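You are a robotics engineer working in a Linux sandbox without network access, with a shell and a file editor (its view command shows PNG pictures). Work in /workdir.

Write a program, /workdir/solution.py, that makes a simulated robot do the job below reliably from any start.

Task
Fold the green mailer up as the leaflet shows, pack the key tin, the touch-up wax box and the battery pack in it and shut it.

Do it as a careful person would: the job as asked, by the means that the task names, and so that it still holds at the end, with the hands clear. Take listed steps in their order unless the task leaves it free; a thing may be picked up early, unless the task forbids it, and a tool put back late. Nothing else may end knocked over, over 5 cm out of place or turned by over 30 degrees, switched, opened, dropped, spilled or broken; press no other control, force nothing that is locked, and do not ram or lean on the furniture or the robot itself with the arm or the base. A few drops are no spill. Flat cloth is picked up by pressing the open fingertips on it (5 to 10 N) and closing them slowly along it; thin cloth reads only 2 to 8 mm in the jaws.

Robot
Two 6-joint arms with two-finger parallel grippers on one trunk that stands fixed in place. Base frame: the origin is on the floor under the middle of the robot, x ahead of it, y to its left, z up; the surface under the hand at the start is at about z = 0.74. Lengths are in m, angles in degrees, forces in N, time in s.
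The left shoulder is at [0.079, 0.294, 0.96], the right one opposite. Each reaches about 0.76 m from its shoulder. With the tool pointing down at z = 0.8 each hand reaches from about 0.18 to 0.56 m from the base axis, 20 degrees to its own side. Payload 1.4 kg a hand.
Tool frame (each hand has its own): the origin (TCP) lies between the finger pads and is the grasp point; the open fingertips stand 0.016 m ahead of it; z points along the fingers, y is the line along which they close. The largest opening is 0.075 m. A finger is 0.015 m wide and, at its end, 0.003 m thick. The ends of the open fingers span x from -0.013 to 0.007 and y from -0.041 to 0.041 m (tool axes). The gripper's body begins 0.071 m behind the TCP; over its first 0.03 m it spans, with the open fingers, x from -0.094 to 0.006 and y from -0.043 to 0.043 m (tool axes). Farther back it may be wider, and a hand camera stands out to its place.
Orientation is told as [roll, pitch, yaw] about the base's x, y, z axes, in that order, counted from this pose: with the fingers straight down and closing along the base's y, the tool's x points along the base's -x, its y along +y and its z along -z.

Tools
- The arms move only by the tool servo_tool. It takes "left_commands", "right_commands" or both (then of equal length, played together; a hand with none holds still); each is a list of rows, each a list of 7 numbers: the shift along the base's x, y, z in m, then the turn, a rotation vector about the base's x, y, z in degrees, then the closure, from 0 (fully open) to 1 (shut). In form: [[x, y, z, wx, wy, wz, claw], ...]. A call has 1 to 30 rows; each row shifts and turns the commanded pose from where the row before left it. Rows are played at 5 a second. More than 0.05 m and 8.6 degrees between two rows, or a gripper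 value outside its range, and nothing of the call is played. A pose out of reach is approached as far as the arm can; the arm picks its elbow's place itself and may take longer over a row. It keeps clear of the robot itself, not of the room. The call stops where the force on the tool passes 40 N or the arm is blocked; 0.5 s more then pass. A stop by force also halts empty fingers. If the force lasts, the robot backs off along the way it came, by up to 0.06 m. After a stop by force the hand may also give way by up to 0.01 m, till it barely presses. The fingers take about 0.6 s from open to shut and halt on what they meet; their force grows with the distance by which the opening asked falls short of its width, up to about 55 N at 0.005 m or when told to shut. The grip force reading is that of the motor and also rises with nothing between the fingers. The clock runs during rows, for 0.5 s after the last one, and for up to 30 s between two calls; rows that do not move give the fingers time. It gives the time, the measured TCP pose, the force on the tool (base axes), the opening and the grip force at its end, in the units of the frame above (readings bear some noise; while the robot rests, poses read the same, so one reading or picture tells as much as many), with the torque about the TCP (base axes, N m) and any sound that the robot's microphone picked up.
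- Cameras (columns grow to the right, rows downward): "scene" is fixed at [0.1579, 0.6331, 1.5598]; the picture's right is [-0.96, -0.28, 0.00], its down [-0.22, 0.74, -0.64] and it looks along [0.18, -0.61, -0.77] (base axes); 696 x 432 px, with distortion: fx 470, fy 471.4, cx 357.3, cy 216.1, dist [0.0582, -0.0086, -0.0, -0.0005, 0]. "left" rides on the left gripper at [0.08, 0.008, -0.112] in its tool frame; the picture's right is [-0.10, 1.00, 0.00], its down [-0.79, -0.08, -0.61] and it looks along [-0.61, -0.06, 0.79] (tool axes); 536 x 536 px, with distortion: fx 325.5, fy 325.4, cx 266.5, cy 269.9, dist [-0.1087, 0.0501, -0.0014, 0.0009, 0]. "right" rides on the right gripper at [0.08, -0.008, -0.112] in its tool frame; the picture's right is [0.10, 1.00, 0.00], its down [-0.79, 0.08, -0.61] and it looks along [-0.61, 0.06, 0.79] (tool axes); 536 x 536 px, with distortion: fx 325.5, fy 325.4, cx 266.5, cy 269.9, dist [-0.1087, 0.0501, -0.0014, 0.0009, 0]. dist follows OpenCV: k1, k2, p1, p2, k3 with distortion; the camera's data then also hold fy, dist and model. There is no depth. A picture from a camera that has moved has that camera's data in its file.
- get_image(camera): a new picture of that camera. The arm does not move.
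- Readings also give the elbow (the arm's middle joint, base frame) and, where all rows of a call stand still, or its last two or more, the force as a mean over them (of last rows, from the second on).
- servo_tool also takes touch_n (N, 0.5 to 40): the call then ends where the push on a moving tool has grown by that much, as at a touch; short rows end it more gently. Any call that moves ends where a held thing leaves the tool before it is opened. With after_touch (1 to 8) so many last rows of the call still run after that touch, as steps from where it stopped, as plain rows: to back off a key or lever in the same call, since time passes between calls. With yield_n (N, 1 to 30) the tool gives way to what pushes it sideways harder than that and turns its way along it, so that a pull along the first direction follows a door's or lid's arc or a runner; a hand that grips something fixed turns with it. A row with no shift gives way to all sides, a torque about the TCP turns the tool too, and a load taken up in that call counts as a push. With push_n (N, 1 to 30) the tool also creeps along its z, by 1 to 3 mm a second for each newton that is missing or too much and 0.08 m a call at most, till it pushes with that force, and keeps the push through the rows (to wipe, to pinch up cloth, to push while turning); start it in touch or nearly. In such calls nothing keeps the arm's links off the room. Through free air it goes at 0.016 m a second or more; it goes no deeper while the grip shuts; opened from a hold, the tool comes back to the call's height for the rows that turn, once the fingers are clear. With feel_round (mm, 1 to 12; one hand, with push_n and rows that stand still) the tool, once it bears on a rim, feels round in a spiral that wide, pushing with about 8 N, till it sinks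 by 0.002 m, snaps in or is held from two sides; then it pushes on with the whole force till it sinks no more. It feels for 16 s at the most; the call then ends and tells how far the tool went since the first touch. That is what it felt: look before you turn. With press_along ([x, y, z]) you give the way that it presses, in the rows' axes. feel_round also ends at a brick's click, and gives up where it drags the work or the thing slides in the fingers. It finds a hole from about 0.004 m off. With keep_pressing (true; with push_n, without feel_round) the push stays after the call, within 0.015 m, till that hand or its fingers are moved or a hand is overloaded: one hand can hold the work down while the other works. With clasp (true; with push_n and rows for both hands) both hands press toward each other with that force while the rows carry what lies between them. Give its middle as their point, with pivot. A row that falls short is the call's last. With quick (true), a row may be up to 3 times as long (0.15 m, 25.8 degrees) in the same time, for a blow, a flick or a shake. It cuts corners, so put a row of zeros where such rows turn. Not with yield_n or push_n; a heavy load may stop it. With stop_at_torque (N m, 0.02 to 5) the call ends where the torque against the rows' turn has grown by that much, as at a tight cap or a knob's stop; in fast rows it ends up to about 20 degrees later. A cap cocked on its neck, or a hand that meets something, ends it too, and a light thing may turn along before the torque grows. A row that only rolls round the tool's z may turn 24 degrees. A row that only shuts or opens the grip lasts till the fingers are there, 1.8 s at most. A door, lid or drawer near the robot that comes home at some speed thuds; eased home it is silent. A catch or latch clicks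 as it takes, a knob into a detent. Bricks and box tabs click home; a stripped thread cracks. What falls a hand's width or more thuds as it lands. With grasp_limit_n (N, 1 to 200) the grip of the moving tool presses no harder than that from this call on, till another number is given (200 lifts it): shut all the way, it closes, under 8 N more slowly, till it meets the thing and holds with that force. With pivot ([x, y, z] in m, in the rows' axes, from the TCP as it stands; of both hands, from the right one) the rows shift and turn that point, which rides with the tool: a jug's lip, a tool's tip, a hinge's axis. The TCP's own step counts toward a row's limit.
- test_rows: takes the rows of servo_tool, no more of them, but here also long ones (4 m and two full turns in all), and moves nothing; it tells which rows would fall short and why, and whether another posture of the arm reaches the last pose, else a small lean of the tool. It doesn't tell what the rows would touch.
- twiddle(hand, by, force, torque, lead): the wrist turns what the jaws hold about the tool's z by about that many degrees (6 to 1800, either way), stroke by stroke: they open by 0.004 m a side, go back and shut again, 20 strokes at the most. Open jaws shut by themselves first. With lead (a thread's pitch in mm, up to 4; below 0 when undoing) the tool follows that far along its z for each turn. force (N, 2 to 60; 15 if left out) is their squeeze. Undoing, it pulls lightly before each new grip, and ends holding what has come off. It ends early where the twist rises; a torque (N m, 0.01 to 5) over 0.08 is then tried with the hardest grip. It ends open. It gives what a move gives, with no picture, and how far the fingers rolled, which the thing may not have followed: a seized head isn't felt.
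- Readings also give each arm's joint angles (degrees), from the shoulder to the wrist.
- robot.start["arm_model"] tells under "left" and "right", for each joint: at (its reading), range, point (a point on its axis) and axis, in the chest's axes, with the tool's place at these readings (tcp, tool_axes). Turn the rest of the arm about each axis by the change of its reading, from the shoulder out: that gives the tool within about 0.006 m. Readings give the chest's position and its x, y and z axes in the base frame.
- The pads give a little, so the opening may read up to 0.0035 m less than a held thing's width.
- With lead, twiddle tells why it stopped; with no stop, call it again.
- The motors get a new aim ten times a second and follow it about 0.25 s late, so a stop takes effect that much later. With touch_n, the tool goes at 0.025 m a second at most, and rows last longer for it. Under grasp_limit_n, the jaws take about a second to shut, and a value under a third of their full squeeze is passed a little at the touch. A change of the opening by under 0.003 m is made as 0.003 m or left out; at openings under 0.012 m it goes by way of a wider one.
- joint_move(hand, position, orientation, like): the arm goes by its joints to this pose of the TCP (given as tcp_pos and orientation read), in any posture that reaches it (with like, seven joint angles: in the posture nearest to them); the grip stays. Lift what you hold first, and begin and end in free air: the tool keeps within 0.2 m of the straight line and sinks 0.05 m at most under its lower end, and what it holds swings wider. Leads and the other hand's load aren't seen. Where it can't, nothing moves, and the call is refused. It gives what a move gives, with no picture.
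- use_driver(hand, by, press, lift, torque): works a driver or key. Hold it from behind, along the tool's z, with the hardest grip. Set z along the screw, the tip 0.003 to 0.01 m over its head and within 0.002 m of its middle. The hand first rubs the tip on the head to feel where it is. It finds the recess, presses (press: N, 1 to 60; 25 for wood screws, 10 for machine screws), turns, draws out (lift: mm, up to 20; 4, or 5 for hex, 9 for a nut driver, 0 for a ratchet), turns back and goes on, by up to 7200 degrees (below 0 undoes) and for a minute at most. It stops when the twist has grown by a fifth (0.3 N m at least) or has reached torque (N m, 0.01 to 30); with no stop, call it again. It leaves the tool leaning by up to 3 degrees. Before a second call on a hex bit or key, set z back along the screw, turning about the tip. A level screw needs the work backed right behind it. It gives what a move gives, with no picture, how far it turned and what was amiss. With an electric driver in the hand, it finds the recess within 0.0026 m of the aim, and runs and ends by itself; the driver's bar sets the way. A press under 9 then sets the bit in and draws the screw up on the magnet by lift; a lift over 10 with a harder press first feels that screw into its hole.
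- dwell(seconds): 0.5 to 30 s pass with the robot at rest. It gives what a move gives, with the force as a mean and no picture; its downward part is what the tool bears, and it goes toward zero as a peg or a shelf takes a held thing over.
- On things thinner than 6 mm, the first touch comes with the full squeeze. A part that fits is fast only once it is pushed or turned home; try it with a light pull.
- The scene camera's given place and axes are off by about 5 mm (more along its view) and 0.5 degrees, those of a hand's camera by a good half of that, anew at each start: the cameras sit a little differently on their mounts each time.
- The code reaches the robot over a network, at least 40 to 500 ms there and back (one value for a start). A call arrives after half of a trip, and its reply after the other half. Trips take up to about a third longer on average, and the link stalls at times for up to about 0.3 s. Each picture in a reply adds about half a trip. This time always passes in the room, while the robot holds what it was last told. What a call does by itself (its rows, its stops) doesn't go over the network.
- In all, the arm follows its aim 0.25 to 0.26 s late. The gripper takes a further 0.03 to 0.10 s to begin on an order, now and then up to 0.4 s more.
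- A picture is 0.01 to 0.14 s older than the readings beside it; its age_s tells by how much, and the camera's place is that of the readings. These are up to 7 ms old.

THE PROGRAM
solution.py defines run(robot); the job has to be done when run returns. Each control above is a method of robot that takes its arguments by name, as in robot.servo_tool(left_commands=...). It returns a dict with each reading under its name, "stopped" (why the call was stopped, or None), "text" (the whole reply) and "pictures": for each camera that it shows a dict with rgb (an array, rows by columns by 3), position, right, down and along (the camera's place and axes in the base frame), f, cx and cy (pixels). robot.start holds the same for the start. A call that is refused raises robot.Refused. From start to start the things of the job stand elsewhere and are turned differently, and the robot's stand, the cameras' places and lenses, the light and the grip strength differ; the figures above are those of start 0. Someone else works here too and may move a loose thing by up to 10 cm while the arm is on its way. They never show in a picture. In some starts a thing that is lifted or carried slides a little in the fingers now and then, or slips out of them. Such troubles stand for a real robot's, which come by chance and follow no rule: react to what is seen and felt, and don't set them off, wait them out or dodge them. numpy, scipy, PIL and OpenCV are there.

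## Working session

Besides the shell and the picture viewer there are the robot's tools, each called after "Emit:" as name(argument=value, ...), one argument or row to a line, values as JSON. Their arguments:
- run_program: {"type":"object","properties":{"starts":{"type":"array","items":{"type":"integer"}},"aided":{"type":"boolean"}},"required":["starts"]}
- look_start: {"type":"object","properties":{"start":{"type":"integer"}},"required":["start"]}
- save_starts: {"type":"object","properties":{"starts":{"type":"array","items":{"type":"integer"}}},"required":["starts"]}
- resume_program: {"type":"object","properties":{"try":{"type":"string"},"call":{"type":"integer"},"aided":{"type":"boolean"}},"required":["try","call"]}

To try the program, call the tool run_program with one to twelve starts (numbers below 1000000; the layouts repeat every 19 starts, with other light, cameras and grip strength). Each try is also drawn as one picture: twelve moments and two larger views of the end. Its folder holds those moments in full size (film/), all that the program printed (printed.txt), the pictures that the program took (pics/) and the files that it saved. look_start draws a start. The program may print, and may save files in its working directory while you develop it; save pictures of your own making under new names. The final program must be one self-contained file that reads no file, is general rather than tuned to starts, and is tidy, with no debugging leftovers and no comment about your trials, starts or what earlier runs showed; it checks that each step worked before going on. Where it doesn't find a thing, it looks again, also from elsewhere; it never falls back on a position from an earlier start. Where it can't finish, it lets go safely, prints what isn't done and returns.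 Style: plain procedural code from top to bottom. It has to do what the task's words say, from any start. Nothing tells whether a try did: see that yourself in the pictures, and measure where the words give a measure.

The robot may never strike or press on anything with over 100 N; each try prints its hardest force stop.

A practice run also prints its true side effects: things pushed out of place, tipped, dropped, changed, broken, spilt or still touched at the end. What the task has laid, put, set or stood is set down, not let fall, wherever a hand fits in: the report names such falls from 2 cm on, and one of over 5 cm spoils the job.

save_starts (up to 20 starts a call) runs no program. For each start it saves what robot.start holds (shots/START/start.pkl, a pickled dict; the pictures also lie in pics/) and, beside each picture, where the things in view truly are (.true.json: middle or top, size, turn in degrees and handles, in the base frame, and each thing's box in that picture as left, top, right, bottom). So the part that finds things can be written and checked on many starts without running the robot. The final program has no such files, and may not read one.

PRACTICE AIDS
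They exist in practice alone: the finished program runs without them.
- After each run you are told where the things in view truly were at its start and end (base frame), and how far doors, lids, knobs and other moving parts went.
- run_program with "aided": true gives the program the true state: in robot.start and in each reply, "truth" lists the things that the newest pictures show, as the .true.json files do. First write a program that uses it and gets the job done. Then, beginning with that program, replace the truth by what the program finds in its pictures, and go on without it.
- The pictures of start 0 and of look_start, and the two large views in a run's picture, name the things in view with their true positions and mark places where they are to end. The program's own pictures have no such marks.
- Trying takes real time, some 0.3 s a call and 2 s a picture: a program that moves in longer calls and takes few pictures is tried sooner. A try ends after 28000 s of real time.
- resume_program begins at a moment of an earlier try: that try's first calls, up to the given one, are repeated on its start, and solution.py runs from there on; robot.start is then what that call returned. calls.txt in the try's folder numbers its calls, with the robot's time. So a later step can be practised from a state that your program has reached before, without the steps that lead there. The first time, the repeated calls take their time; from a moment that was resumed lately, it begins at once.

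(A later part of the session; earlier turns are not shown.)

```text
truly, at the end (base frame, m): green mailer middle [0.4, 0.001, 0.741], turned -90.0 degrees; green mailer right wall top middle [0.4, -0.095, 0.805], turned to 86.6 degrees (shut 90.0, open 0.0); green mailer left wall top middle [0.4, 0.096, 0.805], turned to 78.4 degrees (shut 90.0, open 0.0); green mailer right front ear middle [0.367, -0.095, 0.772], turned to 89.5 degrees (shut 90.0, open 0.0); green mailer right lid wing middle [0.401, -0.081, 0.779], turned to 102.3 degrees (shut 90.0, open 0.0); green mailer left front ear middle [0.366, 0.096, 0.772], turned to 89.5 degrees (shut 90.0, open 0.0); green mailer left lid wing middle [0.401, 0.082, 0.779], turned to 103.1 degrees (shut 90.0, open 0.0); green mailer right outer wall middle [0.4, -0.098, 0.773], turned to 89.6 degrees (shut 90.0, open 0.0); green mailer right inner wall middle [0.4, -0.091, 0.774], turned to 92.8 degrees (shut 90.0, open 0.0); green mailer left inner wall middle [0.4, 0.092, 0.775], turned to 100.8 degrees (shut 90.0, open 0.0); green mailer left outer wall middle [0.4, 0.099, 0.773], turned to 89.7 degrees (shut 90.0, open 0.0); green mailer lid middle [0.401, 0.001, 0.802], turned to 91.5 degrees (shut 90.0, open 0.0); green mailer front wall middle [0.341, 0.0, 0.773], turned to 89.3 degrees (shut 90.0, open 0.0); green mailer tuck flap middle [0.344, 0.0, 0.772], turned to 88.1 degrees (shut 90.0, open 0.0); green mailer back wall middle [0.458, 0.001, 0.773], turned to 90.8 degrees (shut 90.0, open 0.0); leaflet middle [0.712, 0.034, 0.873], turned -90.0 degrees
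truly, parts that move: green mailer left back ear turns from 90 (shut) to 0 (open) degrees: 0 at the start, -17.7 to 163.9 on the way, 89.5 at the end; green mailer left outer wall turns from 90 (shut) to 0 (open) degrees: -0 at the start, -5.1 to 90.6 on the way, 89.7 at the end; green mailer back wall turns from 90 (shut) to 0 (open) degrees: -0 at the start, -0.4 to 146.1 on the way, 90.8 at the end; green mailer left wall top turns from 90 (shut) to 0 (open) degrees: 0 at the start, -0.6 to 80.5 on the way, 78.4 at the end; green mailer left inner wall turns from 90 (shut) to 0 (open) degrees: 0 at the start, 0 to 136.5 on the way, 100.8 at the end; green mailer left lid wing turns from 90 (shut) to 0 (open) degrees: 0 at the start, 0 to 172 on the way, 103.1 at the end; green mailer front wall turns from 90 (shut) to 0 (open) degrees: 0 at the start, 0 to 156.4 on the way, 89.3 at the end; green mailer lid turns from 90 (shut) to 0 (open) degrees: -0 at the start, -1 to 91.5 on the way, 91.5 at the end
packing the battery pack: the battery pack is not where it was
The mailer is folded, packed and shut.

start 239: the program ran to its end; ended at 1097 s after 505 calls; force stops 1, the hardest at 41 N; side effects: none; picture: runs/095_start239/film.png
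truly, at the start (base frame, m): green mailer middle [0.28, -0.023, 0.741], turned -67.0 degrees; key tin middle [0.53, 0.272, 0.748], turned 130.0 degrees; green mailer inside top [0.284, -0.021, 0.743], turned -67.0 degrees; touch-up wax box middle [0.592, -0.139, 0.748], turned 19.0 degrees; battery pack middle [0.508, -0.135, 0.749], turned 75.0 degrees; green mailer right outer wall middle [0.331, -0.142, 0.741], turned to -0.0 degrees (shut 90.0, open 0.0); green mailer right front ear middle [0.246, -0.169, 0.741], turned to -0.0 degrees (shut 90.0, open 0.0); green mailer right wall top middle [0.345, -0.174, 0.741], turned to 0.0 degrees (shut 90.0, open 0.0); green mailer right inner wall middle [0.358, -0.206, 0.741], turned to 0.0 degrees (shut 90.0, open 0.0); green mailer right back ear middle [0.41, -0.099, 0.741], turned to 0.0 degrees (shut 90.0, open 0.0); green mailer left outer wall middle [0.229, 0.097, 0.741], turned to -0.0 degrees (shut 90.0, open 0.0); green mailer front wall middle [0.197, -0.058, 0.741], turned to 0.0 degrees (shut 90.0, open 0.0); green mailer left wall top middle [0.215, 0.129, 0.741], turned to 0.0 degrees (shut 90.0, open 0.0); green mailer left back ear middle [0.315, 0.124, 0.741], turned to 0.0 degrees (shut 90.0, open 0.0); green mailer left inner wall middle [0.202, 0.16, 0.741], turned to 0.0 degrees (shut 90.0, open 0.0); green mailer left front ear middle [0.151, 0.054, 0.741], turned to -0.0 degrees (shut 90.0, open 0.0)
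truly, at the end (base frame, m): green mailer middle [0.391, 0.024, 0.741], turned -88.0 degrees; green mailer left wall top middle [0.388, 0.119, 0.805], turned to 89.1 degrees (shut 90.0, open 0.0); green mailer right wall top middle [0.394, -0.071, 0.805], turned to 77.4 degrees (shut 90.0, open 0.0); green mailer left lid wing middle [0.389, 0.106, 0.779], turned to 102.8 degrees (shut 90.0, open 0.0); green mailer right front ear middle [0.361, -0.072, 0.772], turned to 89.5 degrees (shut 90.0, open 0.0); green mailer right lid wing middle [0.394, -0.059, 0.779], turned to 99.8 degrees (shut 90.0, open 0.0); green mailer left front ear middle [0.355, 0.118, 0.772], turned to 89.5 degrees (shut 90.0, open 0.0); green mailer right inner wall middle [0.394, -0.068, 0.775], turned to 101.8 degrees (shut 90.0, open 0.0); green mailer left outer wall middle [0.387, 0.122, 0.773], turned to 89.6 degrees (shut 90.0, open 0.0); green mailer left inner wall middle [0.388, 0.115, 0.774], turned to 90.3 degrees (shut 90.0, open 0.0); green mailer right outer wall middle [0.394, -0.075, 0.773], turned to 89.7 degrees (shut 90.0, open 0.0); green mailer lid middle [0.391, 0.024, 0.802], turned to 91.5 degrees (shut 90.0, open 0.0); green mailer front wall middle [0.331, 0.022, 0.773], turned to 89.3 degrees (shut 90.0, open 0.0); green mailer tuck flap middle [0.335, 0.022, 0.772], turned to 88.1 degrees (shut 90.0, open 0.0); green mailer back wall middle [0.449, 0.026, 0.773], turned to 90.8 degrees (shut 90.0, open 0.0); leaflet middle [0.709, 0.122, 0.873], turned -92.0 degrees
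truly, parts that move: green mailer right outer wall turns from 90 (shut) to 0 (open) degrees: -0 at the start, -0.1 to 90.5 on the way, 89.7 at the end; green mailer right front ear turns from 90 (shut) to 0 (open) degrees: -0 at the start, -71.3 to 151.9 on the way, 89.5 at the end; green mailer right wall top turns from 90 (shut) to 0 (open) degrees: 0 at the start, 0 to 81.1 on the way, 77.4 at the end; green mailer right inner wall turns from 90 (shut) to 0 (open) degrees: 0 at the start, 0 to 136.5 on the way, 101.8 at the end; green mailer right back ear turns from 90 (shut) to 0 (open) degrees: 0 at the start, -14.4 to 131.1 on the way, 89.5 at the end; green mailer left outer wall turns from 90 (shut) to 0 (open) degrees: -0 at the start, -0.2 to 90.5 on the way, 89.6 at the end; green mailer front wall turns from 90 (shut) to 0 (open) degrees: 0 at the start, 0 to 160.3 on the way, 89.3 at the end; green mailer left wall top turns from 90 (shut) to 0 (open) degrees: 0 at the start, -0.6 to 90.9 on the way, 89.1 at the end
tucking the flap in: the flap's end has landed on the front wall
The mailer is folded, packed and shut.

start 240: the program ran to its end; ended at 880 s after 461 calls; force stops 3, the hardest at 44 N; side effects: none; picture: runs/095_start240/film.png
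truly, at the start (base frame, m): green mailer middle [0.429, -0.018, 0.741], turned -75.0 degrees; key tin middle [0.425, 0.297, 0.748], turned 59.0 degrees; green mailer inside top [0.433, -0.017, 0.743], turned -75.0 degrees; touch-up wax box middle [0.636, -0.228, 0.748], turned 6.0 degrees; battery pack middle [0.34, -0.29, 0.749], turned -138.0 degrees; green mailer left front ear middle [0.311, 0.076, 0.741], turned to -0.0 degrees (shut 90.0, open 0.0); green mailer left wall top middle [0.385, 0.141, 0.741], turned to -0.0 degrees (shut 90.0, open 0.0); green mailer left inner wall middle [0.376, 0.174, 0.741], turned to 0.0 degrees (shut 90.0, open 0.0); green mailer left outer wall middle [0.395, 0.108, 0.741], turned to -0.0 degrees (shut 90.0, open 0.0); green mailer right front ear middle [0.375, -0.158, 0.741], turned to -0.0 degrees (shut 90.0, open 0.0); green mailer left back ear middle [0.483, 0.123, 0.741], turned to 0.0 degrees (shut 90.0, open 0.0); green mailer front wall middle [0.342, -0.042, 0.741], turned to 0.0 degrees (shut 90.0, open 0.0); green mailer right wall top middle [0.473, -0.177, 0.741], turned to 0.0 degrees (shut 90.0, open 0.0); green mailer right inner wall middle [0.482, -0.21, 0.741], turned to 0.0 degrees (shut 90.0, open 0.0); green mailer right outer wall middle [0.464, -0.143, 0.741], turned to 0.0 degrees (shut 90.0, open 0.0); green mailer back wall middle [0.517, 0.006, 0.741], turned to 0.0 degrees (shut 90.0, open 0.0)
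truly, at the end (base frame, m): green mailer middle [0.391, -0.001, 0.741], turned -91.0 degrees; green mailer right wall top middle [0.39, -0.096, 0.805], turned to 80.9 degrees (shut 90.0, open 0.0); green mailer left wall top middle [0.392, 0.094, 0.804], turned to 92.7 degrees (shut 90.0, open 0.0); green mailer right lid wing middle [0.391, -0.084, 0.779], turned to 99.7 degrees (shut 90.0, open 0.0); green mailer right front ear middle [0.357, -0.096, 0.772], turned to 89.5 degrees (shut 90.0, open 0.0); green mailer left lid wing middle [0.393, 0.081, 0.779], turned to 103.1 degrees (shut 90.0, open 0.0); green mailer left front ear middle [0.359, 0.094, 0.772], turned to 89.5 degrees (shut 90.0, open 0.0); green mailer right inner wall middle [0.39, -0.092, 0.775], turned to 98.4 degrees (shut 90.0, open 0.0); green mailer right outer wall middle [0.39, -0.1, 0.773], turned to 89.6 degrees (shut 90.0, open 0.0); green mailer left outer wall middle [0.392, 0.097, 0.773], turned to 89.6 degrees (shut 90.0, open 0.0); green mailer left inner wall middle [0.392, 0.09, 0.773], turned to 86.6 degrees (shut 90.0, open 0.0); green mailer lid middle [0.392, -0.001, 0.802], turned to 91.5 degrees (shut 90.0, open 0.0); green mailer front wall middle [0.332, -0.001, 0.773], turned to 89.2 degrees (shut 90.0, open 0.0); green mailer tuck flap middle [0.335, -0.001, 0.772], turned to 88.1 degrees (shut 90.0, open 0.0); green mailer back wall middle [0.45, -0.002, 0.773], turned to 90.8 degrees (shut 90.0, open 0.0); hammer arrester middle [0.37, 0.514, 0.779], turned -90.0 degrees
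truly, parts that move: green mailer left front ear turns from 90 (shut) to 0 (open) degrees: -0 at the start, -70.2 to 152.2 on the way, 89.5 at the end; green mailer left wall top turns from 90 (shut) to 0 (open) degrees: -0 at the start, -0.9 to 95 on the way, 92.7 at the end; green mailer left inner wall turns from 90 (shut) to 0 (open) degrees: 0 at the start, 0 to 137.3 on the way, 86.6 at the end; green mailer left outer wall turns from 90 (shut) to 0 (open) degrees: -0 at the start, -3.5 to 90.5 on the way, 89.6 at the end; green mailer right front ear turns from 90 (shut) to 0 (open) degrees: -0 at the start, -70.2 to 154.8 on the way, 89.5 at the end; green mailer left back ear turns from 90 (shut) to 0 (open) degrees: 0 at the start, -18.2 to 169.1 on the way, 89.5 at the end; green mailer front wall turns from 90 (shut) to 0 (open) degrees: 0 at the start, 0 to 158.9 on the way, 89.2 at the end; green mailer right wall top turns from 90 (shut) to 0 (open) degrees: 0 at the start, 0 to 83.8 on the way, 80.9 at the end
The mailer is folded, packed and shut.

start 241: the program ran to its end; ended at 918 s after 483 calls; force stops 1, the hardest at 40 N; side effects: none; picture: runs/095_start241/film.png
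truly, at the start (base frame, m): green mailer middle [0.474, 0.061, 0.741], turned -125.0 degrees; key tin middle [0.701, 0.202, 0.748], turned -72.0 degrees; green mailer inside top [0.477, 0.059, 0.743], turned -125.0 degrees; touch-up wax box middle [0.633, -0.235, 0.748], turned 163.0 degrees; battery pack middle [0.516, -0.231, 0.749], turned 73.0 degrees; green mailer front wall middle [0.4, 0.113, 0.741], turned to 0.0 degrees (shut 90.0, open 0.0); green mailer right front ear middle [0.331, 0.013, 0.741], turned to -0.0 degrees (shut 90.0, open 0.0); green mailer left front ear middle [0.471, 0.211, 0.741], turned to -0.0 degrees (shut 90.0, open 0.0); green mailer right outer wall middle [0.399, -0.045, 0.741], turned to -0.0 degrees (shut 90.0, open 0.0); green mailer right wall top middle [0.379, -0.074, 0.741], turned to 0.0 degrees (shut 90.0, open 0.0); green mailer right inner wall middle [0.359, -0.102, 0.741], turned to 0.0 degrees (shut 90.0, open 0.0); green mailer left outer wall middle [0.549, 0.167, 0.741], turned to -0.0 degrees (shut 90.0, open 0.0); green mailer back wall middle [0.548, 0.009, 0.741], turned to -0.0 degrees (shut 90.0, open 0.0); green mailer left wall top middle [0.569, 0.196, 0.741], turned to 0.0 degrees (shut 90.0, open 0.0); green mailer right back ear middle [0.477, -0.09, 0.741], turned to 0.0 degrees (shut 90.0, open 0.0); green mailer left inner wall middle [0.589, 0.224, 0.741], turned to 0.0 degrees (shut 90.0, open 0.0)
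truly, at the end (base frame, m): green mailer middle [0.393, 0.003, 0.741], turned -92.0 degrees; green mailer left wall top middle [0.396, 0.098, 0.805], turned to 81.8 degrees (shut 90.0, open 0.0); green mailer right wall top middle [0.39, -0.092, 0.805], turned to 79.1 degrees (shut 90.0, open 0.0); green mailer left front ear middle [0.363, 0.099, 0.772], turned to 89.5 degrees (shut 90.0, open 0.0); green mailer left lid wing middle [0.396, 0.084, 0.779], turned to 103.1 degrees (shut 90.0, open 0.0); green mailer right lid wing middle [0.392, -0.079, 0.779], turned to 102.3 degrees (shut 90.0, open 0.0); green mailer left inner wall middle [0.396, 0.094, 0.774], turned to 97.4 degrees (shut 90.0, open 0.0); green mailer right inner wall middle [0.39, -0.089, 0.775], turned to 100.1 degrees (shut 90.0, open 0.0); green mailer left outer wall middle [0.396, 0.101, 0.773], turned to 89.6 degrees (shut 90.0, open 0.0); green mailer right outer wall middle [0.39, -0.096, 0.773], turned to 89.7 degrees (shut 90.0, open 0.0); green mailer lid middle [0.394, 0.003, 0.802], turned to 91.5 degrees (shut 90.0, open 0.0); green mailer front wall middle [0.334, 0.005, 0.773], turned to 89.2 degrees (shut 90.0, open 0.0); green mailer tuck flap middle [0.337, 0.004, 0.772], turned to 88.1 degrees (shut 90.0, open 0.0); green mailer back wall middle [0.452, 0.001, 0.773], turned to 90.8 degrees (shut 90.0, open 0.0); pressure gauge middle [0.353, 0.495, 0.762], turned -90.0 degrees; hammer arrester middle [0.42, 0.514, 0.779], turned -90.0 degrees
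truly, parts that move: green mailer front wall turns from 90 (shut) to 0 (open) degrees: 0 at the start, 0 to 156.9 on the way, 89.2 at the end; green mailer right front ear turns from 90 (shut) to 0 (open) degrees: -0 at the start, -63.6 to 147.8 on the way, 89.5 at the end; green mailer left front ear turns from 90 (shut) to 0 (open) degrees: -0 at the start, -63.6 to 153 on the way, 89.5 at the end; green mailer right outer wall turns from 90 (shut) to 0 (open) degrees: -0 at the start, -0.5 to 90.6 on the way, 89.7 at the end; green mailer right wall top turns from 90 (shut) to 0 (open) degrees: 0 at the start, -0.1 to 82.1 on the way, 79.1 at the end; green mailer right inner wall turns from 90 (shut) to 0 (open) degrees: 0 at the start, 0 to 137.1 on the way, 100.1 at the end; green mailer left outer wall turns from 90 (shut) to 0 (open) degrees: -0 at the start, -3.1 to 90.5 on the way, 89.6 at the end; green mailer back wall turns from 90 (shut) to 0 (open) degrees: -0 at the start, -0.1 to 146.4 on the way, 90.8 at the end
The mailer is folded, packed and shut.

start 242: the program ran to its end; ended at 973 s after 475 calls; force stops 5, the hardest at 42 N; side effects: none; picture: runs/095_start242/film.png
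truly, at the start (base frame, m): green mailer middle [0.418, 0.091, 0.741], turned -86.0 degrees; key tin middle [0.619, 0.364, 0.748], turned -122.0 degrees; green mailer inside top [0.422, 0.091, 0.743], turned -86.0 degrees; touch-up wax box middle [0.583, -0.169, 0.748], turned 126.0 degrees; battery pack middle [0.332, -0.146, 0.749], turned -42.0 degrees; green mailer left front ear middle [0.321, 0.205, 0.741], turned to -0.0 degrees (shut 90.0, open 0.0); green mailer front wall middle [0.328, 0.085, 0.741], turned to 0.0 degrees (shut 90.0, open 0.0); green mailer left outer wall middle [0.409, 0.221, 0.741], turned to -0.0 degrees (shut 90.0, open 0.0); green mailer left wall top middle [0.406, 0.256, 0.741], turned to 0.0 degrees (shut 90.0, open 0.0); green mailer left inner wall middle [0.404, 0.29, 0.741], turned to 0.0 degrees (shut 90.0, open 0.0); green mailer right front ear middle [0.338, -0.036, 0.741], turned to -0.0 degrees (shut 90.0, open 0.0); green mailer left back ear middle [0.498, 0.218, 0.741], turned to 0.0 degrees (shut 90.0, open 0.0); green mailer back wall middle [0.509, 0.098, 0.741], turned to -0.0 degrees (shut 90.0, open 0.0); green mailer right inner wall middle [0.433, -0.108, 0.741], turned to 0.0 degrees (shut 90.0, open 0.0); green mailer right wall top middle [0.43, -0.073, 0.741], turned to 0.0 degrees (shut 90.0, open 0.0); green mailer right outer wall middle [0.428, -0.039, 0.741], turned to -0.0 degrees (shut 90.0, open 0.0)
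truly, at the end (base frame, m): green mailer middle [0.38, 0.026, 0.741], turned -89.0 degrees; green mailer right wall top middle [0.381, -0.07, 0.805], turned to 78.6 degrees (shut 90.0, open 0.0); green mailer left wall top middle [0.378, 0.121, 0.805], turned to 88.6 degrees (shut 90.0, open 0.0); green mailer right lid wing middle [0.382, -0.057, 0.779], turned to 101.4 degrees (shut 90.0, open 0.0); green mailer left front ear middle [0.345, 0.12, 0.772], turned to 89.5 degrees (shut 90.0, open 0.0); green mailer left lid wing middle [0.38, 0.107, 0.779], turned to 103.1 degrees (shut 90.0, open 0.0); green mailer right inner wall middle [0.381, -0.066, 0.775], turned to 100.6 degrees (shut 90.0, open 0.0); green mailer right outer wall middle [0.381, -0.073, 0.773], turned to 89.7 degrees (shut 90.0, open 0.0); green mailer left outer wall middle [0.378, 0.124, 0.773], turned to 89.6 degrees (shut 90.0, open 0.0); green mailer left inner wall middle [0.378, 0.117, 0.774], turned to 90.7 degrees (shut 90.0, open 0.0); green mailer lid middle [0.38, 0.026, 0.802], turned to 91.5 degrees (shut 90.0, open 0.0); green mailer front wall middle [0.32, 0.025, 0.773], turned to 89.2 degrees (shut 90.0, open 0.0); green mailer tuck flap middle [0.324, 0.025, 0.772], turned to 88.1 degrees (shut 90.0, open 0.0); green mailer back wall middle [0.438, 0.027, 0.773], turned to 90.8 degrees (shut 90.0, open 0.0)
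truly, parts that move: green mailer left front ear turns from 90 (shut) to 0 (open) degrees: -0 at the start, -64.5 to 152.7 on the way, 89.5 at the end; green mailer front wall turns from 90 (shut) to 0 (open) degrees: 0 at the start, 0 to 157.1 on the way, 89.2 at the end; green mailer left outer wall turns from 90 (shut) to 0 (open) degrees: -0 at the start, -3.1 to 90.6 on the way, 89.6 at the end; green mailer left wall top turns from 90 (shut) to 0 (open) degrees: 0 at the start, 0 to 90.7 on the way, 88.6 at the end; green mailer left inner wall turns from 90 (shut) to 0 (open) degrees: 0 at the start, 0 to 135.9 on the way, 90.7 at the end; green mailer right front ear turns from 90 (shut) to 0 (open) degrees: -0 at the start, -64.5 to 150.4 on the way, 89.5 at the end; green mailer left back ear turns from 90 (shut) to 0 (open) degrees: 0 at the start, -18.1 to 160.3 on the way, 89.5 at the end; green mailer back wall turns from 90 (shut) to 0 (open) degrees: -0 at the start, -1.6 to 146.3 on the way, 90.8 at the end
packing the key tin: the key tin is not held
The mailer is folded, packed and shut.

start 243: the program ran to its end; ended at 761 s after 409 calls; force stops 0; side effects: none; picture: runs/095_start243/film.png
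truly, at the start (base frame, m): green mailer middle [0.426, 0.031, 0.741], turned -98.0 degrees; key tin middle [0.575, 0.237, 0.748], turned 2.0 degrees; green mailer inside top [0.43, 0.031, 0.743], turned -98.0 degrees; touch-up wax box middle [0.56, -0.241, 0.748], turned 52.0 degrees; battery pack middle [0.501, -0.328, 0.749], turned 19.0 degrees; green mailer right inner wall middle [0.397, -0.166, 0.741], turned to 0.0 degrees (shut 90.0, open 0.0); green mailer right wall top middle [0.402, -0.132, 0.741], turned to 0.0 degrees (shut 90.0, open 0.0); green mailer front wall middle [0.336, 0.044, 0.741], turned to 0.0 degrees (shut 90.0, open 0.0); green mailer left front ear middle [0.355, 0.164, 0.741], turned to -0.0 degrees (shut 90.0, open 0.0); green mailer right outer wall middle [0.407, -0.097, 0.741], turned to -0.0 degrees (shut 90.0, open 0.0); green mailer right front ear middle [0.32, -0.076, 0.741], turned to -0.0 degrees (shut 90.0, open 0.0); green mailer left outer wall middle [0.444, 0.16, 0.741], turned to -0.0 degrees (shut 90.0, open 0.0); green mailer right back ear middle [0.496, -0.102, 0.741], turned to 0.0 degrees (shut 90.0, open 0.0); green mailer left wall top middle [0.449, 0.194, 0.741], turned to 0.0 degrees (shut 90.0, open 0.0); green mailer left inner wall middle [0.454, 0.228, 0.741], turned to 0.0 degrees (shut 90.0, open 0.0); green mailer back wall middle [0.515, 0.018, 0.741], turned to -0.0 degrees (shut 90.0, open 0.0)
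truly, at the end (base frame, m): green mailer right wall top middle [0.383, -0.092, 0.805], turned to 82.4 degrees (shut 90.0, open 0.0); green mailer left wall top middle [0.389, 0.099, 0.805], turned to 80.5 degrees (shut 90.0, open 0.0); green mailer right lid wing middle [0.384, -0.078, 0.779], turned to 102.3 degrees (shut 90.0, open 0.0); green mailer left lid wing middle [0.389, 0.085, 0.779], turned to 103.0 degrees (shut 90.0, open 0.0); green mailer right inner wall middle [0.383, -0.088, 0.774], turned to 96.9 degrees (shut 90.0, open 0.0); green mailer right outer wall middle [0.382, -0.095, 0.773], turned to 89.6 degrees (shut 90.0, open 0.0); green mailer left inner wall middle [0.389, 0.095, 0.775], turned to 98.7 degrees (shut 90.0, open 0.0); green mailer left outer wall middle [0.389, 0.102, 0.773], turned to 89.6 degrees (shut 90.0, open 0.0); green mailer lid middle [0.386, 0.004, 0.802], turned to 91.5 degrees (shut 90.0, open 0.0); green mailer front wall middle [0.326, 0.006, 0.773], turned to 89.3 degrees (shut 90.0, open 0.0); green mailer tuck flap middle [0.33, 0.006, 0.772], turned to 88.1 degrees (shut 90.0, open 0.0); green mailer back wall middle [0.444, 0.002, 0.773], turned to 90.8 degrees (shut 90.0, open 0.0); pressure gauge middle [0.353, 0.495, 0.762], turned -90.0 degrees; hammer arrester middle [0.42, 0.514, 0.779], turned -90.0 degrees
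truly, parts that move: green mailer right inner wall turns from 90 (shut) to 0 (open) degrees: 0 at the start, 0 to 133.3 on the way, 96.9 at the end; green mailer right wall top turns from 90 (shut) to 0 (open) degrees: 0 at the start, 0 to 85.3 on the way, 82.4 at the end; green mailer front wall turns from 90 (shut) to 0 (open) degrees: 0 at the start, 0 to 157.8 on the way, 89.3 at the end; green mailer left front ear turns from 90 (shut) to 0 (open) degrees: -0 at the start, -66.9 to 165.4 on the way, 89.5 at the end; green mailer right outer wall turns from 90 (shut) to 0 (open) degrees: -0 at the start, -0.5 to 90.5 on the way, 89.6 at the end; green mailer right front ear turns from 90 (shut) to 0 (open) degrees: -0 at the start, -66.9 to 152.8 on the way, 89.5 at the end; green mailer left outer wall turns from 90 (shut) to 0 (open) degrees: -0 at the start, -2.1 to 90.6 on the way, 89.6 at the end; green mailer right back ear turns from 90 (shut) to 0 (open) degrees: 0 at the start, -18 to 141.2 on the way, 89.5 at the end
The mailer is folded, packed and shut.

start 244: the program ran to its end; ended at 897 s after 482 calls; force stops 0; side effects: none; picture: runs/095_start244/film.png
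truly, at the start (base frame, m): green mailer middle [0.297, -0.061, 0.741], turned -105.0 degrees; key tin middle [0.462, 0.174, 0.748], turned 67.0 degrees; green mailer inside top [0.301, -0.062, 0.743], turned -105.0 degrees; touch-up wax box middle [0.586, -0.296, 0.748], turned 82.0 degrees; battery pack middle [0.458, -0.311, 0.749], turned -120.0 degrees; green mailer left front ear middle [0.244, 0.08, 0.741], turned to -0.0 degrees (shut 90.0, open 0.0); green mailer left outer wall middle [0.332, 0.065, 0.741], turned to -0.0 degrees (shut 90.0, open 0.0); green mailer right wall top middle [0.253, -0.22, 0.741], turned to 0.0 degrees (shut 90.0, open 0.0); green mailer right inner wall middle [0.244, -0.253, 0.741], turned to 0.0 degrees (shut 90.0, open 0.0); green mailer left wall top middle [0.341, 0.098, 0.741], turned to 0.0 degrees (shut 90.0, open 0.0); green mailer right back ear middle [0.351, -0.201, 0.741], turned to 0.0 degrees (shut 90.0, open 0.0); green mailer right outer wall middle [0.263, -0.186, 0.741], turned to -0.0 degrees (shut 90.0, open 0.0); green mailer left inner wall middle [0.35, 0.131, 0.741], turned to 0.0 degrees (shut 90.0, open 0.0); green mailer front wall middle [0.21, -0.037, 0.741], turned to 0.0 degrees (shut 90.0, open 0.0); green mailer right lid wing middle [0.441, -0.215, 0.741], turned to 0.0 degrees (shut 90.0, open 0.0); green mailer left back ear middle [0.415, 0.032, 0.741], turned to 0.0 degrees (shut 90.0, open 0.0)
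truly, at the end (base frame, m): green mailer middle [0.392, -0.002, 0.741], turned -92.0 degrees; green mailer left wall top middle [0.395, 0.093, 0.805], turned to 87.3 degrees (shut 90.0, open 0.0); green mailer right wall top middle [0.389, -0.097, 0.805], turned to 77.7 degrees (shut 90.0, open 0.0); green mailer left lid wing middle [0.395, 0.08, 0.779], turned to 103.0 degrees (shut 90.0, open 0.0); green mailer left front ear middle [0.362, 0.094, 0.772], turned to 89.5 degrees (shut 90.0, open 0.0); green mailer left outer wall middle [0.395, 0.096, 0.773], turned to 89.6 degrees (shut 90.0, open 0.0); green mailer left inner wall middle [0.395, 0.089, 0.774], turned to 92.0 degrees (shut 90.0, open 0.0); green mailer right lid wing middle [0.39, -0.084, 0.779], turned to 102.2 degrees (shut 90.0, open 0.0); green mailer right inner wall middle [0.389, -0.093, 0.775], turned to 101.5 degrees (shut 90.0, open 0.0); green mailer right outer wall middle [0.389, -0.1, 0.773], turned to 89.7 degrees (shut 90.0, open 0.0); green mailer lid middle [0.393, -0.002, 0.802], turned to 91.5 degrees (shut 90.0, open 0.0); green mailer front wall middle [0.333, 0.0, 0.773], turned to 89.3 degrees (shut 90.0, open 0.0); green mailer tuck flap middle [0.336, 0.0, 0.772], turned to 88.1 degrees (shut 90.0, open 0.0); green mailer back wall middle [0.45, -0.004, 0.773], turned to 90.8 degrees (shut 90.0, open 0.0); pressure gauge middle [0.253, 0.445, 0.762], turned -90.0 degrees; hammer arrester middle [0.32, 0.464, 0.779], turned -90.0 degrees
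truly, parts that move: green mailer left front ear turns from 90 (shut) to 0 (open) degrees: -0 at the start, -63.9 to 166.6 on the way, 89.5 at the end; green mailer left outer wall turns from 90 (shut) to 0 (open) degrees: -0 at the start, -3.3 to 90.6 on the way, 89.6 at the end; green mailer right wall top turns from 90 (shut) to 0 (open) degrees: 0 at the start, 0 to 81.8 on the way, 77.7 at the end; green mailer right inner wall turns from 90 (shut) to 0 (open) degrees: 0 at the start, 0 to 136.6 on the way, 101.5 at the end; green mailer left wall top turns from 90 (shut) to 0 (open) degrees: 0 at the start, -0.6 to 88.5 on the way, 87.3 at the end; green mailer right back ear turns from 90 (shut) to 0 (open) degrees: 0 at the start, -18.5 to 138.7 on the way, 89.5 at the end; green mailer right outer wall turns from 90 (shut) to 0 (open) degrees: -0 at the start, -0.4 to 90.6 on the way, 89.7 at the end; green mailer left inner wall turns from 90 (shut) to 0 (open) degrees: 0 at the start, 0 to 135.7 on the way, 92 at the end
The mailer is folded, packed and shut.

start 245: the program ran to its end; ended at 928 s after 480 calls; force stops 0; side effects: none; picture: runs/095_start245/film.png
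truly, at the start (base frame, m): green mailer middle [0.275, 0.04, 0.741], turned -116.0 degrees; key tin middle [0.507, 0.244, 0.748], turned 173.0 degrees; green mailer inside top [0.279, 0.039, 0.743], turned -116.0 degrees; touch-up wax box middle [0.524, -0.217, 0.748], turned -100.0 degrees; battery pack middle [0.334, -0.269, 0.749], turned -168.0 degrees; green mailer right back ear middle [0.303, -0.108, 0.741], turned to 0.0 degrees (shut 90.0, open 0.0); green mailer right lid wing middle [0.39, -0.137, 0.741], turned to 0.0 degrees (shut 90.0, open 0.0); green mailer right wall top middle [0.204, -0.108, 0.741], turned to 0.0 degrees (shut 90.0, open 0.0); green mailer right inner wall middle [0.189, -0.139, 0.741], turned to 0.0 degrees (shut 90.0, open 0.0); green mailer left outer wall middle [0.332, 0.157, 0.741], turned to -0.0 degrees (shut 90.0, open 0.0); green mailer right outer wall middle [0.219, -0.077, 0.741], turned to -0.0 degrees (shut 90.0, open 0.0); green mailer left wall top middle [0.347, 0.189, 0.741], turned to 0.0 degrees (shut 90.0, open 0.0); green mailer left front ear middle [0.248, 0.188, 0.741], turned to -0.0 degrees (shut 90.0, open 0.0); green mailer left inner wall middle [0.362, 0.22, 0.741], turned to 0.0 degrees (shut 90.0, open 0.0); green mailer left back ear middle [0.408, 0.111, 0.741], turned to 0.0 degrees (shut 90.0, open 0.0); green mailer front wall middle [0.194, 0.08, 0.741], turned to 0.0 degrees (shut 90.0, open 0.0)
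truly, at the end (base frame, m): green mailer right wall top middle [0.392, -0.086, 0.805], turned to 78.3 degrees (shut 90.0, open 0.0); green mailer left wall top middle [0.392, 0.104, 0.805], turned to 80.9 degrees (shut 90.0, open 0.0); green mailer right lid wing middle [0.393, -0.074, 0.779], turned to 99.5 degrees (shut 90.0, open 0.0); green mailer left front ear middle [0.359, 0.104, 0.772], turned to 89.5 degrees (shut 90.0, open 0.0); green mailer left lid wing middle [0.393, 0.091, 0.779], turned to 103.1 degrees (shut 90.0, open 0.0); green mailer right inner wall middle [0.392, -0.082, 0.775], turned to 100.9 degrees (shut 90.0, open 0.0); green mailer right outer wall middle [0.392, -0.089, 0.773], turned to 89.7 degrees (shut 90.0, open 0.0); green mailer left inner wall middle [0.392, 0.101, 0.775], turned to 98.4 degrees (shut 90.0, open 0.0); green mailer left outer wall middle [0.392, 0.108, 0.773], turned to 89.6 degrees (shut 90.0, open 0.0); green mailer lid middle [0.393, 0.009, 0.802], turned to 91.5 degrees (shut 90.0, open 0.0); green mailer front wall middle [0.333, 0.009, 0.773], turned to 89.3 degrees (shut 90.0, open 0.0); green mailer tuck flap middle [0.336, 0.009, 0.772], turned to 88.1 degrees (shut 90.0, open 0.0); green mailer back wall middle [0.451, 0.009, 0.773], turned to 90.8 degrees (shut 90.0, open 0.0); leaflet middle [0.713, 0.079, 0.873], turned -89.0 degrees
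truly, parts that move: green mailer right back ear turns from 90 (shut) to 0 (open) degrees: 0 at the start, -17.9 to 131.5 on the way, 89.5 at the end; green mailer right lid wing turns from 90 (shut) to 0 (open) degrees: 0 at the start, 0 to 172 on the way, 99.5 at the end; green mailer right wall top turns from 90 (shut) to 0 (open) degrees: 0 at the start, 0 to 81.5 on the way, 78.3 at the end; green mailer right inner wall turns from 90 (shut) to 0 (open) degrees: 0 at the start, 0 to 129.2 on the way, 100.9 at the end; green mailer left outer wall turns from 90 (shut) to 0 (open) degrees: -0 at the start, -4.3 to 90.6 on the way, 89.6 at the end; green mailer right outer wall turns from 90 (shut) to 0 (open) degrees: -0 at the start, -0.3 to 90.6 on the way, 89.7 at the end; green mailer left wall top turns from 90 (shut) to 0 (open) degrees: 0 at the start, -0.9 to 82.5 on the way, 80.9 at the end; green mailer left front ear turns from 90 (shut) to 0 (open) degrees: -0 at the start, -70.6 to 152.9 on the way, 89.5 at the end
The mailer is folded, packed and shut.

start 246: the program ran to its end; ended at 766 s after 466 calls; force stops 1, the hardest at 44 N; side effects: none; picture: runs/095_start246/film.png
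truly, at the start (base frame, m): green mailer middle [0.29, 0.095, 0.741], turned -95.0 degrees; key tin middle [0.507, 0.318, 0.748], turned -162.0 degrees; green mailer inside top [0.294, 0.095, 0.743], turned -95.0 degrees; touch-up wax box middle [0.47, -0.107, 0.748], turned 175.0 degrees; battery pack middle [0.427, -0.229, 0.749], turned -115.0 degrees; green mailer right wall top middle [0.277, -0.069, 0.741], turned to 0.0 degrees (shut 90.0, open 0.0); green mailer right inner wall middle [0.274, -0.103, 0.741], turned to 0.0 degrees (shut 90.0, open 0.0); green mailer left back ear middle [0.389, 0.209, 0.741], turned to 0.0 degrees (shut 90.0, open 0.0); green mailer right outer wall middle [0.28, -0.034, 0.741], turned to -0.0 degrees (shut 90.0, open 0.0); green mailer right back ear middle [0.369, -0.032, 0.741], turned to 0.0 degrees (shut 90.0, open 0.0); green mailer back wall middle [0.381, 0.088, 0.741], turned to -0.0 degrees (shut 90.0, open 0.0); green mailer left outer wall middle [0.3, 0.225, 0.741], turned to -0.0 degrees (shut 90.0, open 0.0); green mailer left wall top middle [0.303, 0.26, 0.741], turned to 0.0 degrees (shut 90.0, open 0.0); green mailer left lid wing middle [0.478, 0.191, 0.741], turned to 0.0 degrees (shut 90.0, open 0.0); green mailer lid middle [0.469, 0.081, 0.741], turned to -0.0 degrees (shut 90.0, open 0.0); green mailer left inner wall middle [0.306, 0.294, 0.741], turned to 0.0 degrees (shut 90.0, open 0.0)
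truly, at the end (base frame, m): green mailer middle [0.383, 0.005, 0.741], turned -91.0 degrees; green mailer left wall top middle [0.386, 0.101, 0.805], turned to 88.8 degrees (shut 90.0, open 0.0); green mailer right wall top middle [0.381, -0.09, 0.805], turned to 79.0 degrees (shut 90.0, open 0.0); green mailer left front ear middle [0.352, 0.101, 0.772], turned to 89.5 degrees (shut 90.0, open 0.0); green mailer left lid wing middle [0.386, 0.087, 0.779], turned to 103.0 degrees (shut 90.0, open 0.0); green mailer left outer wall middle [0.386, 0.104, 0.773], turned to 89.6 degrees (shut 90.0, open 0.0); green mailer left inner wall middle [0.385, 0.097, 0.774], turned to 90.6 degrees (shut 90.0, open 0.0); green mailer right lid wing middle [0.383, -0.078, 0.779], turned to 98.8 degrees (shut 90.0, open 0.0); green mailer right inner wall middle [0.381, -0.086, 0.775], turned to 100.2 degrees (shut 90.0, open 0.0); green mailer right outer wall middle [0.381, -0.093, 0.773], turned to 89.7 degrees (shut 90.0, open 0.0); green mailer lid middle [0.384, 0.005, 0.802], turned to 91.5 degrees (shut 90.0, open 0.0); green mailer front wall middle [0.324, 0.007, 0.773], turned to 89.3 degrees (shut 90.0, open 0.0); green mailer tuck flap middle [0.327, 0.007, 0.772], turned to 88.1 degrees (shut 90.0, open 0.0); green mailer back wall middle [0.442, 0.004, 0.773], turned to 90.8 degrees (shut 90.0, open 0.0); leaflet middle [0.724, 0.06, 0.873], turned -90.0 degrees
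truly, parts that move: green mailer right wall top turns from 90 (shut) to 0 (open) degrees: 0 at the start, 0 to 82.4 on the way, 79 at the end; green mailer right inner wall turns from 90 (shut) to 0 (open) degrees: 0 at the start, 0 to 132.5 on the way, 100.2 at the end; green mailer left back ear turns from 90 (shut) to 0 (open) degrees: 0 at the start, -23.2 to 165.8 on the way, 89.5 at the end; green mailer right outer wall turns from 90 (shut) to 0 (open) degrees: -0 at the start, -0.6 to 90.5 on the way, 89.7 at the end; green mailer right back ear turns from 90 (shut) to 0 (open) degrees: 0 at the start, -23.2 to 136.1 on the way, 89.5 at the end; green mailer back wall turns from 90 (shut) to 0 (open) degrees: -0 at the start, -0.8 to 145.7 on the way, 90.8 at the end; green mailer left outer wall turns from 90 (shut) to 0 (open) degrees: -0 at the start, -2.8 to 90.6 on the way, 89.6 at the end; green mailer left wall top turns from 90 (shut) to 0 (open) degrees: 0 at the start, -1 to 89.7 on the way, 88.8 at the end
The mailer is folded, packed and shut.

start 247: the program ran to its end; ended at 863 s after 501 calls; force stops 3, the hardest at 44 N; side effects: none; picture: runs/095_start247/film.png
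truly, at the start (base frame, m): green mailer middle [0.24, 0.096, 0.741], turned -87.0 degrees; key tin middle [0.465, 0.377, 0.748], turned -8.0 degrees; green mailer inside top [0.244, 0.096, 0.743], turned -87.0 degrees; touch-up wax box middle [0.475, -0.162, 0.748], turned -1.0 degrees; battery pack middle [0.265, -0.217, 0.749], turned 80.0 degrees; green mailer right wall top middle [0.249, -0.069, 0.741], turned to 0.0 degrees (shut 90.0, open 0.0); green mailer right outer wall middle [0.247, -0.034, 0.741], turned to -0.0 degrees (shut 90.0, open 0.0); green mailer right inner wall middle [0.251, -0.103, 0.741], turned to 0.0 degrees (shut 90.0, open 0.0); green mailer right back ear middle [0.336, -0.02, 0.741], turned to 0.0 degrees (shut 90.0, open 0.0); green mailer right front ear middle [0.158, -0.03, 0.741], turned to -0.0 degrees (shut 90.0, open 0.0); green mailer right lid wing middle [0.426, -0.005, 0.741], turned to 0.0 degrees (shut 90.0, open 0.0); green mailer back wall middle [0.331, 0.101, 0.741], turned to -0.0 degrees (shut 90.0, open 0.0); green mailer front wall middle [0.15, 0.091, 0.741], turned to -0.0 degrees (shut 90.0, open 0.0); green mailer left back ear middle [0.323, 0.222, 0.741], turned to 0.0 degrees (shut 90.0, open 0.0); green mailer left outer wall middle [0.233, 0.226, 0.741], turned to -0.0 degrees (shut 90.0, open 0.0); green mailer left wall top middle [0.231, 0.261, 0.741], turned to 0.0 degrees (shut 90.0, open 0.0)
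truly, at the end (base frame, m): green mailer middle [0.398, 0.015, 0.741], turned -90.0 degrees; green mailer left wall top middle [0.398, 0.11, 0.805], turned to 81.1 degrees (shut 90.0, open 0.0); green mailer right wall top middle [0.398, -0.08, 0.805], turned to 84.8 degrees (shut 90.0, open 0.0); green mailer left lid wing middle [0.399, 0.097, 0.779], turned to 103.0 degrees (shut 90.0, open 0.0); green mailer right lid wing middle [0.399, -0.067, 0.779], turned to 102.0 degrees (shut 90.0, open 0.0); green mailer right front ear middle [0.365, -0.08, 0.772], turned to 89.5 degrees (shut 90.0, open 0.0); green mailer left inner wall middle [0.398, 0.107, 0.775], turned to 98.1 degrees (shut 90.0, open 0.0); green mailer left outer wall middle [0.398, 0.114, 0.773], turned to 89.6 degrees (shut 90.0, open 0.0); green mailer right outer wall middle [0.398, -0.083, 0.773], turned to 89.6 degrees (shut 90.0, open 0.0); green mailer right inner wall middle [0.398, -0.076, 0.774], turned to 94.5 degrees (shut 90.0, open 0.0); green mailer lid middle [0.399, 0.015, 0.802], turned to 91.5 degrees (shut 90.0, open 0.0); green mailer front wall middle [0.339, 0.015, 0.773], turned to 89.3 degrees (shut 90.0, open 0.0); green mailer tuck flap middle [0.342, 0.015, 0.772], turned to 88.1 degrees (shut 90.0, open 0.0); green mailer back wall middle [0.456, 0.015, 0.773], turned to 90.8 degrees (shut 90.0, open 0.0); leaflet middle [0.709, 0.125, 0.873], turned -92.0 degrees
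truly, parts that move: green mailer right wall top turns from 90 (shut) to 0 (open) degrees: 0 at the start, 0 to 88.4 on the way, 84.8 at the end; green mailer right outer wall turns from 90 (shut) to 0 (open) degrees: -0 at the start, -0.3 to 90.5 on the way, 89.6 at the end; green mailer right inner wall turns from 90 (shut) to 0 (open) degrees: 0 at the start, -0.3 to 137.9 on the way, 94.5 at the end; green mailer right back ear turns from 90 (shut) to 0 (open) degrees: 0 at the start, -17.4 to 137.5 on the way, 89.5 at the end; green mailer right front ear turns from 90 (shut) to 0 (open) degrees: -0 at the start, -66 to 144.4 on the way, 89.5 at the end; green mailer right lid wing turns from 90 (shut) to 0 (open) degrees: 0 at the start, 0 to 172 on the way, 102 at the end; green mailer back wall turns from 90 (shut) to 0 (open) degrees: -0 at the start, -0.6 to 146 on the way, 90.8 at the end; green mailer front wall turns from 90 (shut) to 0 (open) degrees: -0 at the start, -0 to 157.6 on the way, 89.3 at the end
The mailer is folded, packed and shut.
```

```bash
cd /workdir; cmp solution.py old/solution_095.py && echo "solution.py = build that ran"; cat dev/inbox.py; for d in runs/095_start*; do echo "$d: $(tr '\n' '|' < $d/printed.txt)"; done; python3 dev/inbox.py 095; ls -la v/a.png
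```

```text
solution.py = build that ran
import sys,glob,cv2,numpy as np,os,re
ims=[]
for run in sorted(glob.glob(f'/workdir/runs/{sys.argv[1]}*')):
    fs=sorted(glob.glob(run+'/pics/*.png'),key=lambda f:int(os.path.basename(f).split('_')[0]))
    hand=[f for f in fs if 'scene' not in f]
    best=None
    for f in hand[-34:]:
        im=cv2.imread(f).astype(int); b,g,r=im[...,0],im[...,1],im[...,2]
        red=((r>g*1.7)&(r>b*1.7)&(r>40)).sum(); yel=((r>b*2.2)&(g>b*1.9)&(r>=g)&(r>40)).sum()
        s=min(red,yel*2)
        if best is None or s>best[0]: best=(s,f)
    a=cv2.imread(best[1]); a=(255*(a/255)**.65).astype(np.uint8)[::-1,::-1][150:].copy()
    e=cv2.imread(sorted(glob.glob(run+'/film/*'))[-1]); e=(255*(e/255)**.8).astype(np.uint8)
    a=cv2.resize(a,(278,200),interpolation=cv2.INTER_AREA); e=cv2.resize(e,(322,200),interpolation=cv2.INTER_AREA)
    cv2.putText(a,run[-3:]+' '+os.path.basename(best[1])[:-4],(4,16),0,.5,(0,255,255),1); ims.append(np.hstack([a,e]))
while len(ims)%3: ims.append(ims[0]*0)
cv2.imwrite('/workdir/v/a.png',np.vstack([np.hstack(ims[i:i+3]) for i in range(0,len(ims),3)]))
runs/095_start236: The mailer is folded, packed and shut.|
runs/095_start237: The mailer is folded, packed and shut.|
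runs/095_start238: packing the battery pack: the battery pack is not where it was|The mailer is folded, packed and shut.|
runs/095_start239: tucking the flap in: the flap's end has landed on the front wall|The mailer is folded, packed and shut.|
runs/095_start240: The mailer is folded, packed and shut.|
runs/095_start241: The mailer is folded, packed and shut.|
runs/095_start242: packing the key tin: the key tin is not held|The mailer is folded, packed and shut.|
runs/095_start243: The mailer is folded, packed and shut.|
runs/095_start244: The mailer is folded, packed and shut.|
runs/095_start245: The mailer is folded, packed and shut.|
runs/095_start246: The mailer is folded, packed and shut.|
runs/095_start247: The mailer is folded, packed and shut.|
-rw-r--r-- 1 agent agent 2043924 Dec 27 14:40 v/a.png
```

```bash
cd /workdir; grep -n -E 'open\(|pickle|truth|import |time\.sleep|imwrite|DEV|say\(|peek\(' solution.py; grep -n -i -E '\b(trial|start [0-9]|earlier run|debug|todo|tuned)\b' solution.py; echo ---; grep -n '#' solution.py
```

```text
6:import re
7:from types import SimpleNamespace
9:import cv2
10:import numpy as np
11:from scipy import ndimage
12:from scipy.spatial import ConvexHull
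13:from scipy.spatial.transform import Rotation
---
32:# ---------------------------------------------------------------- rotations and arms
129:# ---------------------------------------------------------------- the mailer
206:# The estimate holds the mailer's place, its hinge angles and the errors of the arms and the cameras.
294:# ---------------------------------------------------------------- seeing the mailer
558:# ---------------------------------------------------------------- moving
781:# ---------------------------------------------------------------- finding the mailer, the hands and the things
1013:# ---------------------------------------------------------------- folding
1475:# ---------------------------------------------------------------- moving and packing the things
1701:# ---------------------------------------------------------------- shutting
1892:# ---------------------------------------------------------------- the job
```

View /workdir/v/a.png

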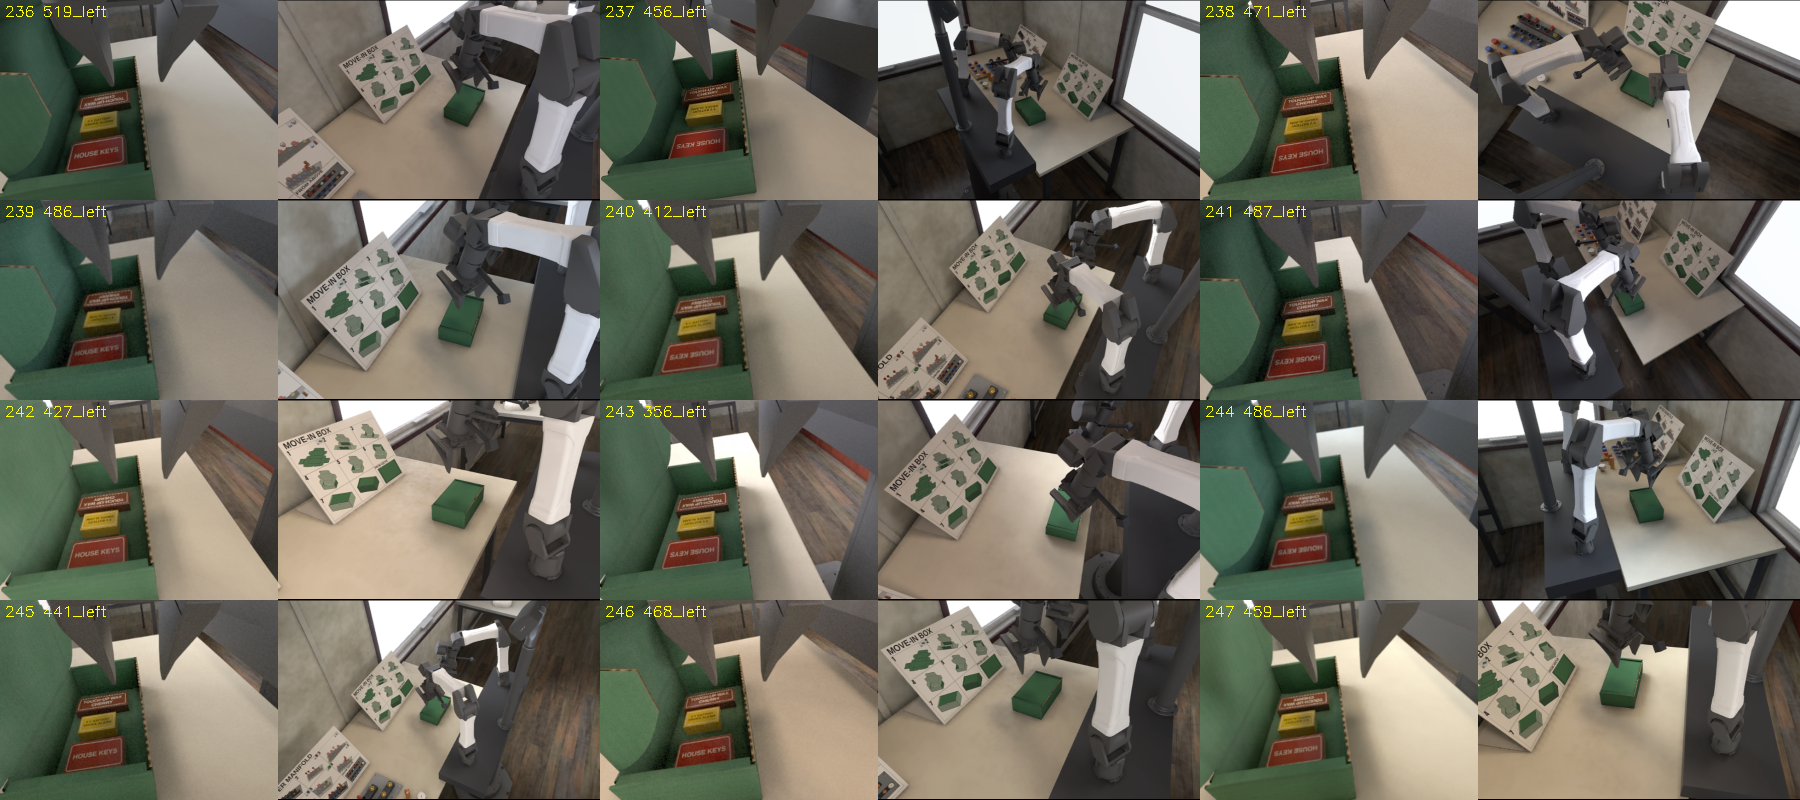

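```bash
cd /workdir; sed -n '/^# -* moving and packing the things/,/^# -* shutting/p' solution.py | grep -n -B14 -A6 -E 'is not held|is not where it was'
```

```text
37-    return "left" if thing.place[1] > np.clip(S.x[1], -20, 20) else "right"
38-
39-
40-def may_have_tipped(thing):
41-    length, width, height = thing.ways_to_lie[0]
42-    thing.ways_to_lie[1:] = (length, height, width), (width, height, length)
43-
44-
45-def look_closely(h, thing):
46-    """Corrects a thing's place from the hand over it. Tells how far it lay from where it was taken to be."""
47-    before, shot = thing.place, take(h)
48-    if not spot_thing(shot, thing, before, 130, 0.45):
49-        may_have_tipped(thing)
50-        if not spot_thing(shot, thing, before, 130, 0.45):
51:            raise Trouble("the %s is not where it was" % thing.name)
52-    thing.place[2] = before[2] + (thing.place[2] - before[2] + 90) % 180 - 90
53-    return np.linalg.norm(thing.place - before)
54-
55-
56-def reaching_axes(h, point):
57-    """Tool axes for the fingertips to stand at a point, leaning aside as far as it takes to clear the mailer."""
--
90-        if room < 3:
91-            pull_closer(h, thing)
92-            continue
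93-        thing.place[2] += half_turn
94-        p, R = grip_pose(thing.place, thing.size, lean)
95-        swing(h, (p + 80 * UP, R), OPENING)
96-        if look_closely(h, thing) < 12:
97-            break
98-    else:
99-        raise Trouble("the %s can't be gripped where it lies" % thing.name)
100-    p, R = grip_pose(thing.place, thing.size, lean)
101-    glide(h, [(p + 30 * UP, R, min(thing.size[1] + 30, OPENING)), (p, R)], 15)
102-    set_gap(h, 0, grasp_limit_n=25)
103-    if S.reply[h + "_finger_gap"] < 0.005:
104:        raise Trouble("the %s is not where it was" % thing.name)
105-    S.carried = thing
106-    check_held(h)
107-    carry(h, line(h, [(p + 40 * UP, R)], 15))
108-    return lean
109-
110-
111-def check_held(h):
112-    thing = S.carried
113-    if abs(S.reply[h + "_finger_gap"] * 1000 + 1 - thing.size[1]) > 5:
114-        may_have_tipped(thing)
115-        thing.place[:2], S.carried = true_pose(h)[0][:2], None
116:        raise Trouble("the %s is not held" % thing.name)
117-
118-
119-def carry(h, rows):
120-    """Moves with a thing in the jaws, and checks that it is still there."""
121-    done = play({h: rows})
122-    check_held(h)
```

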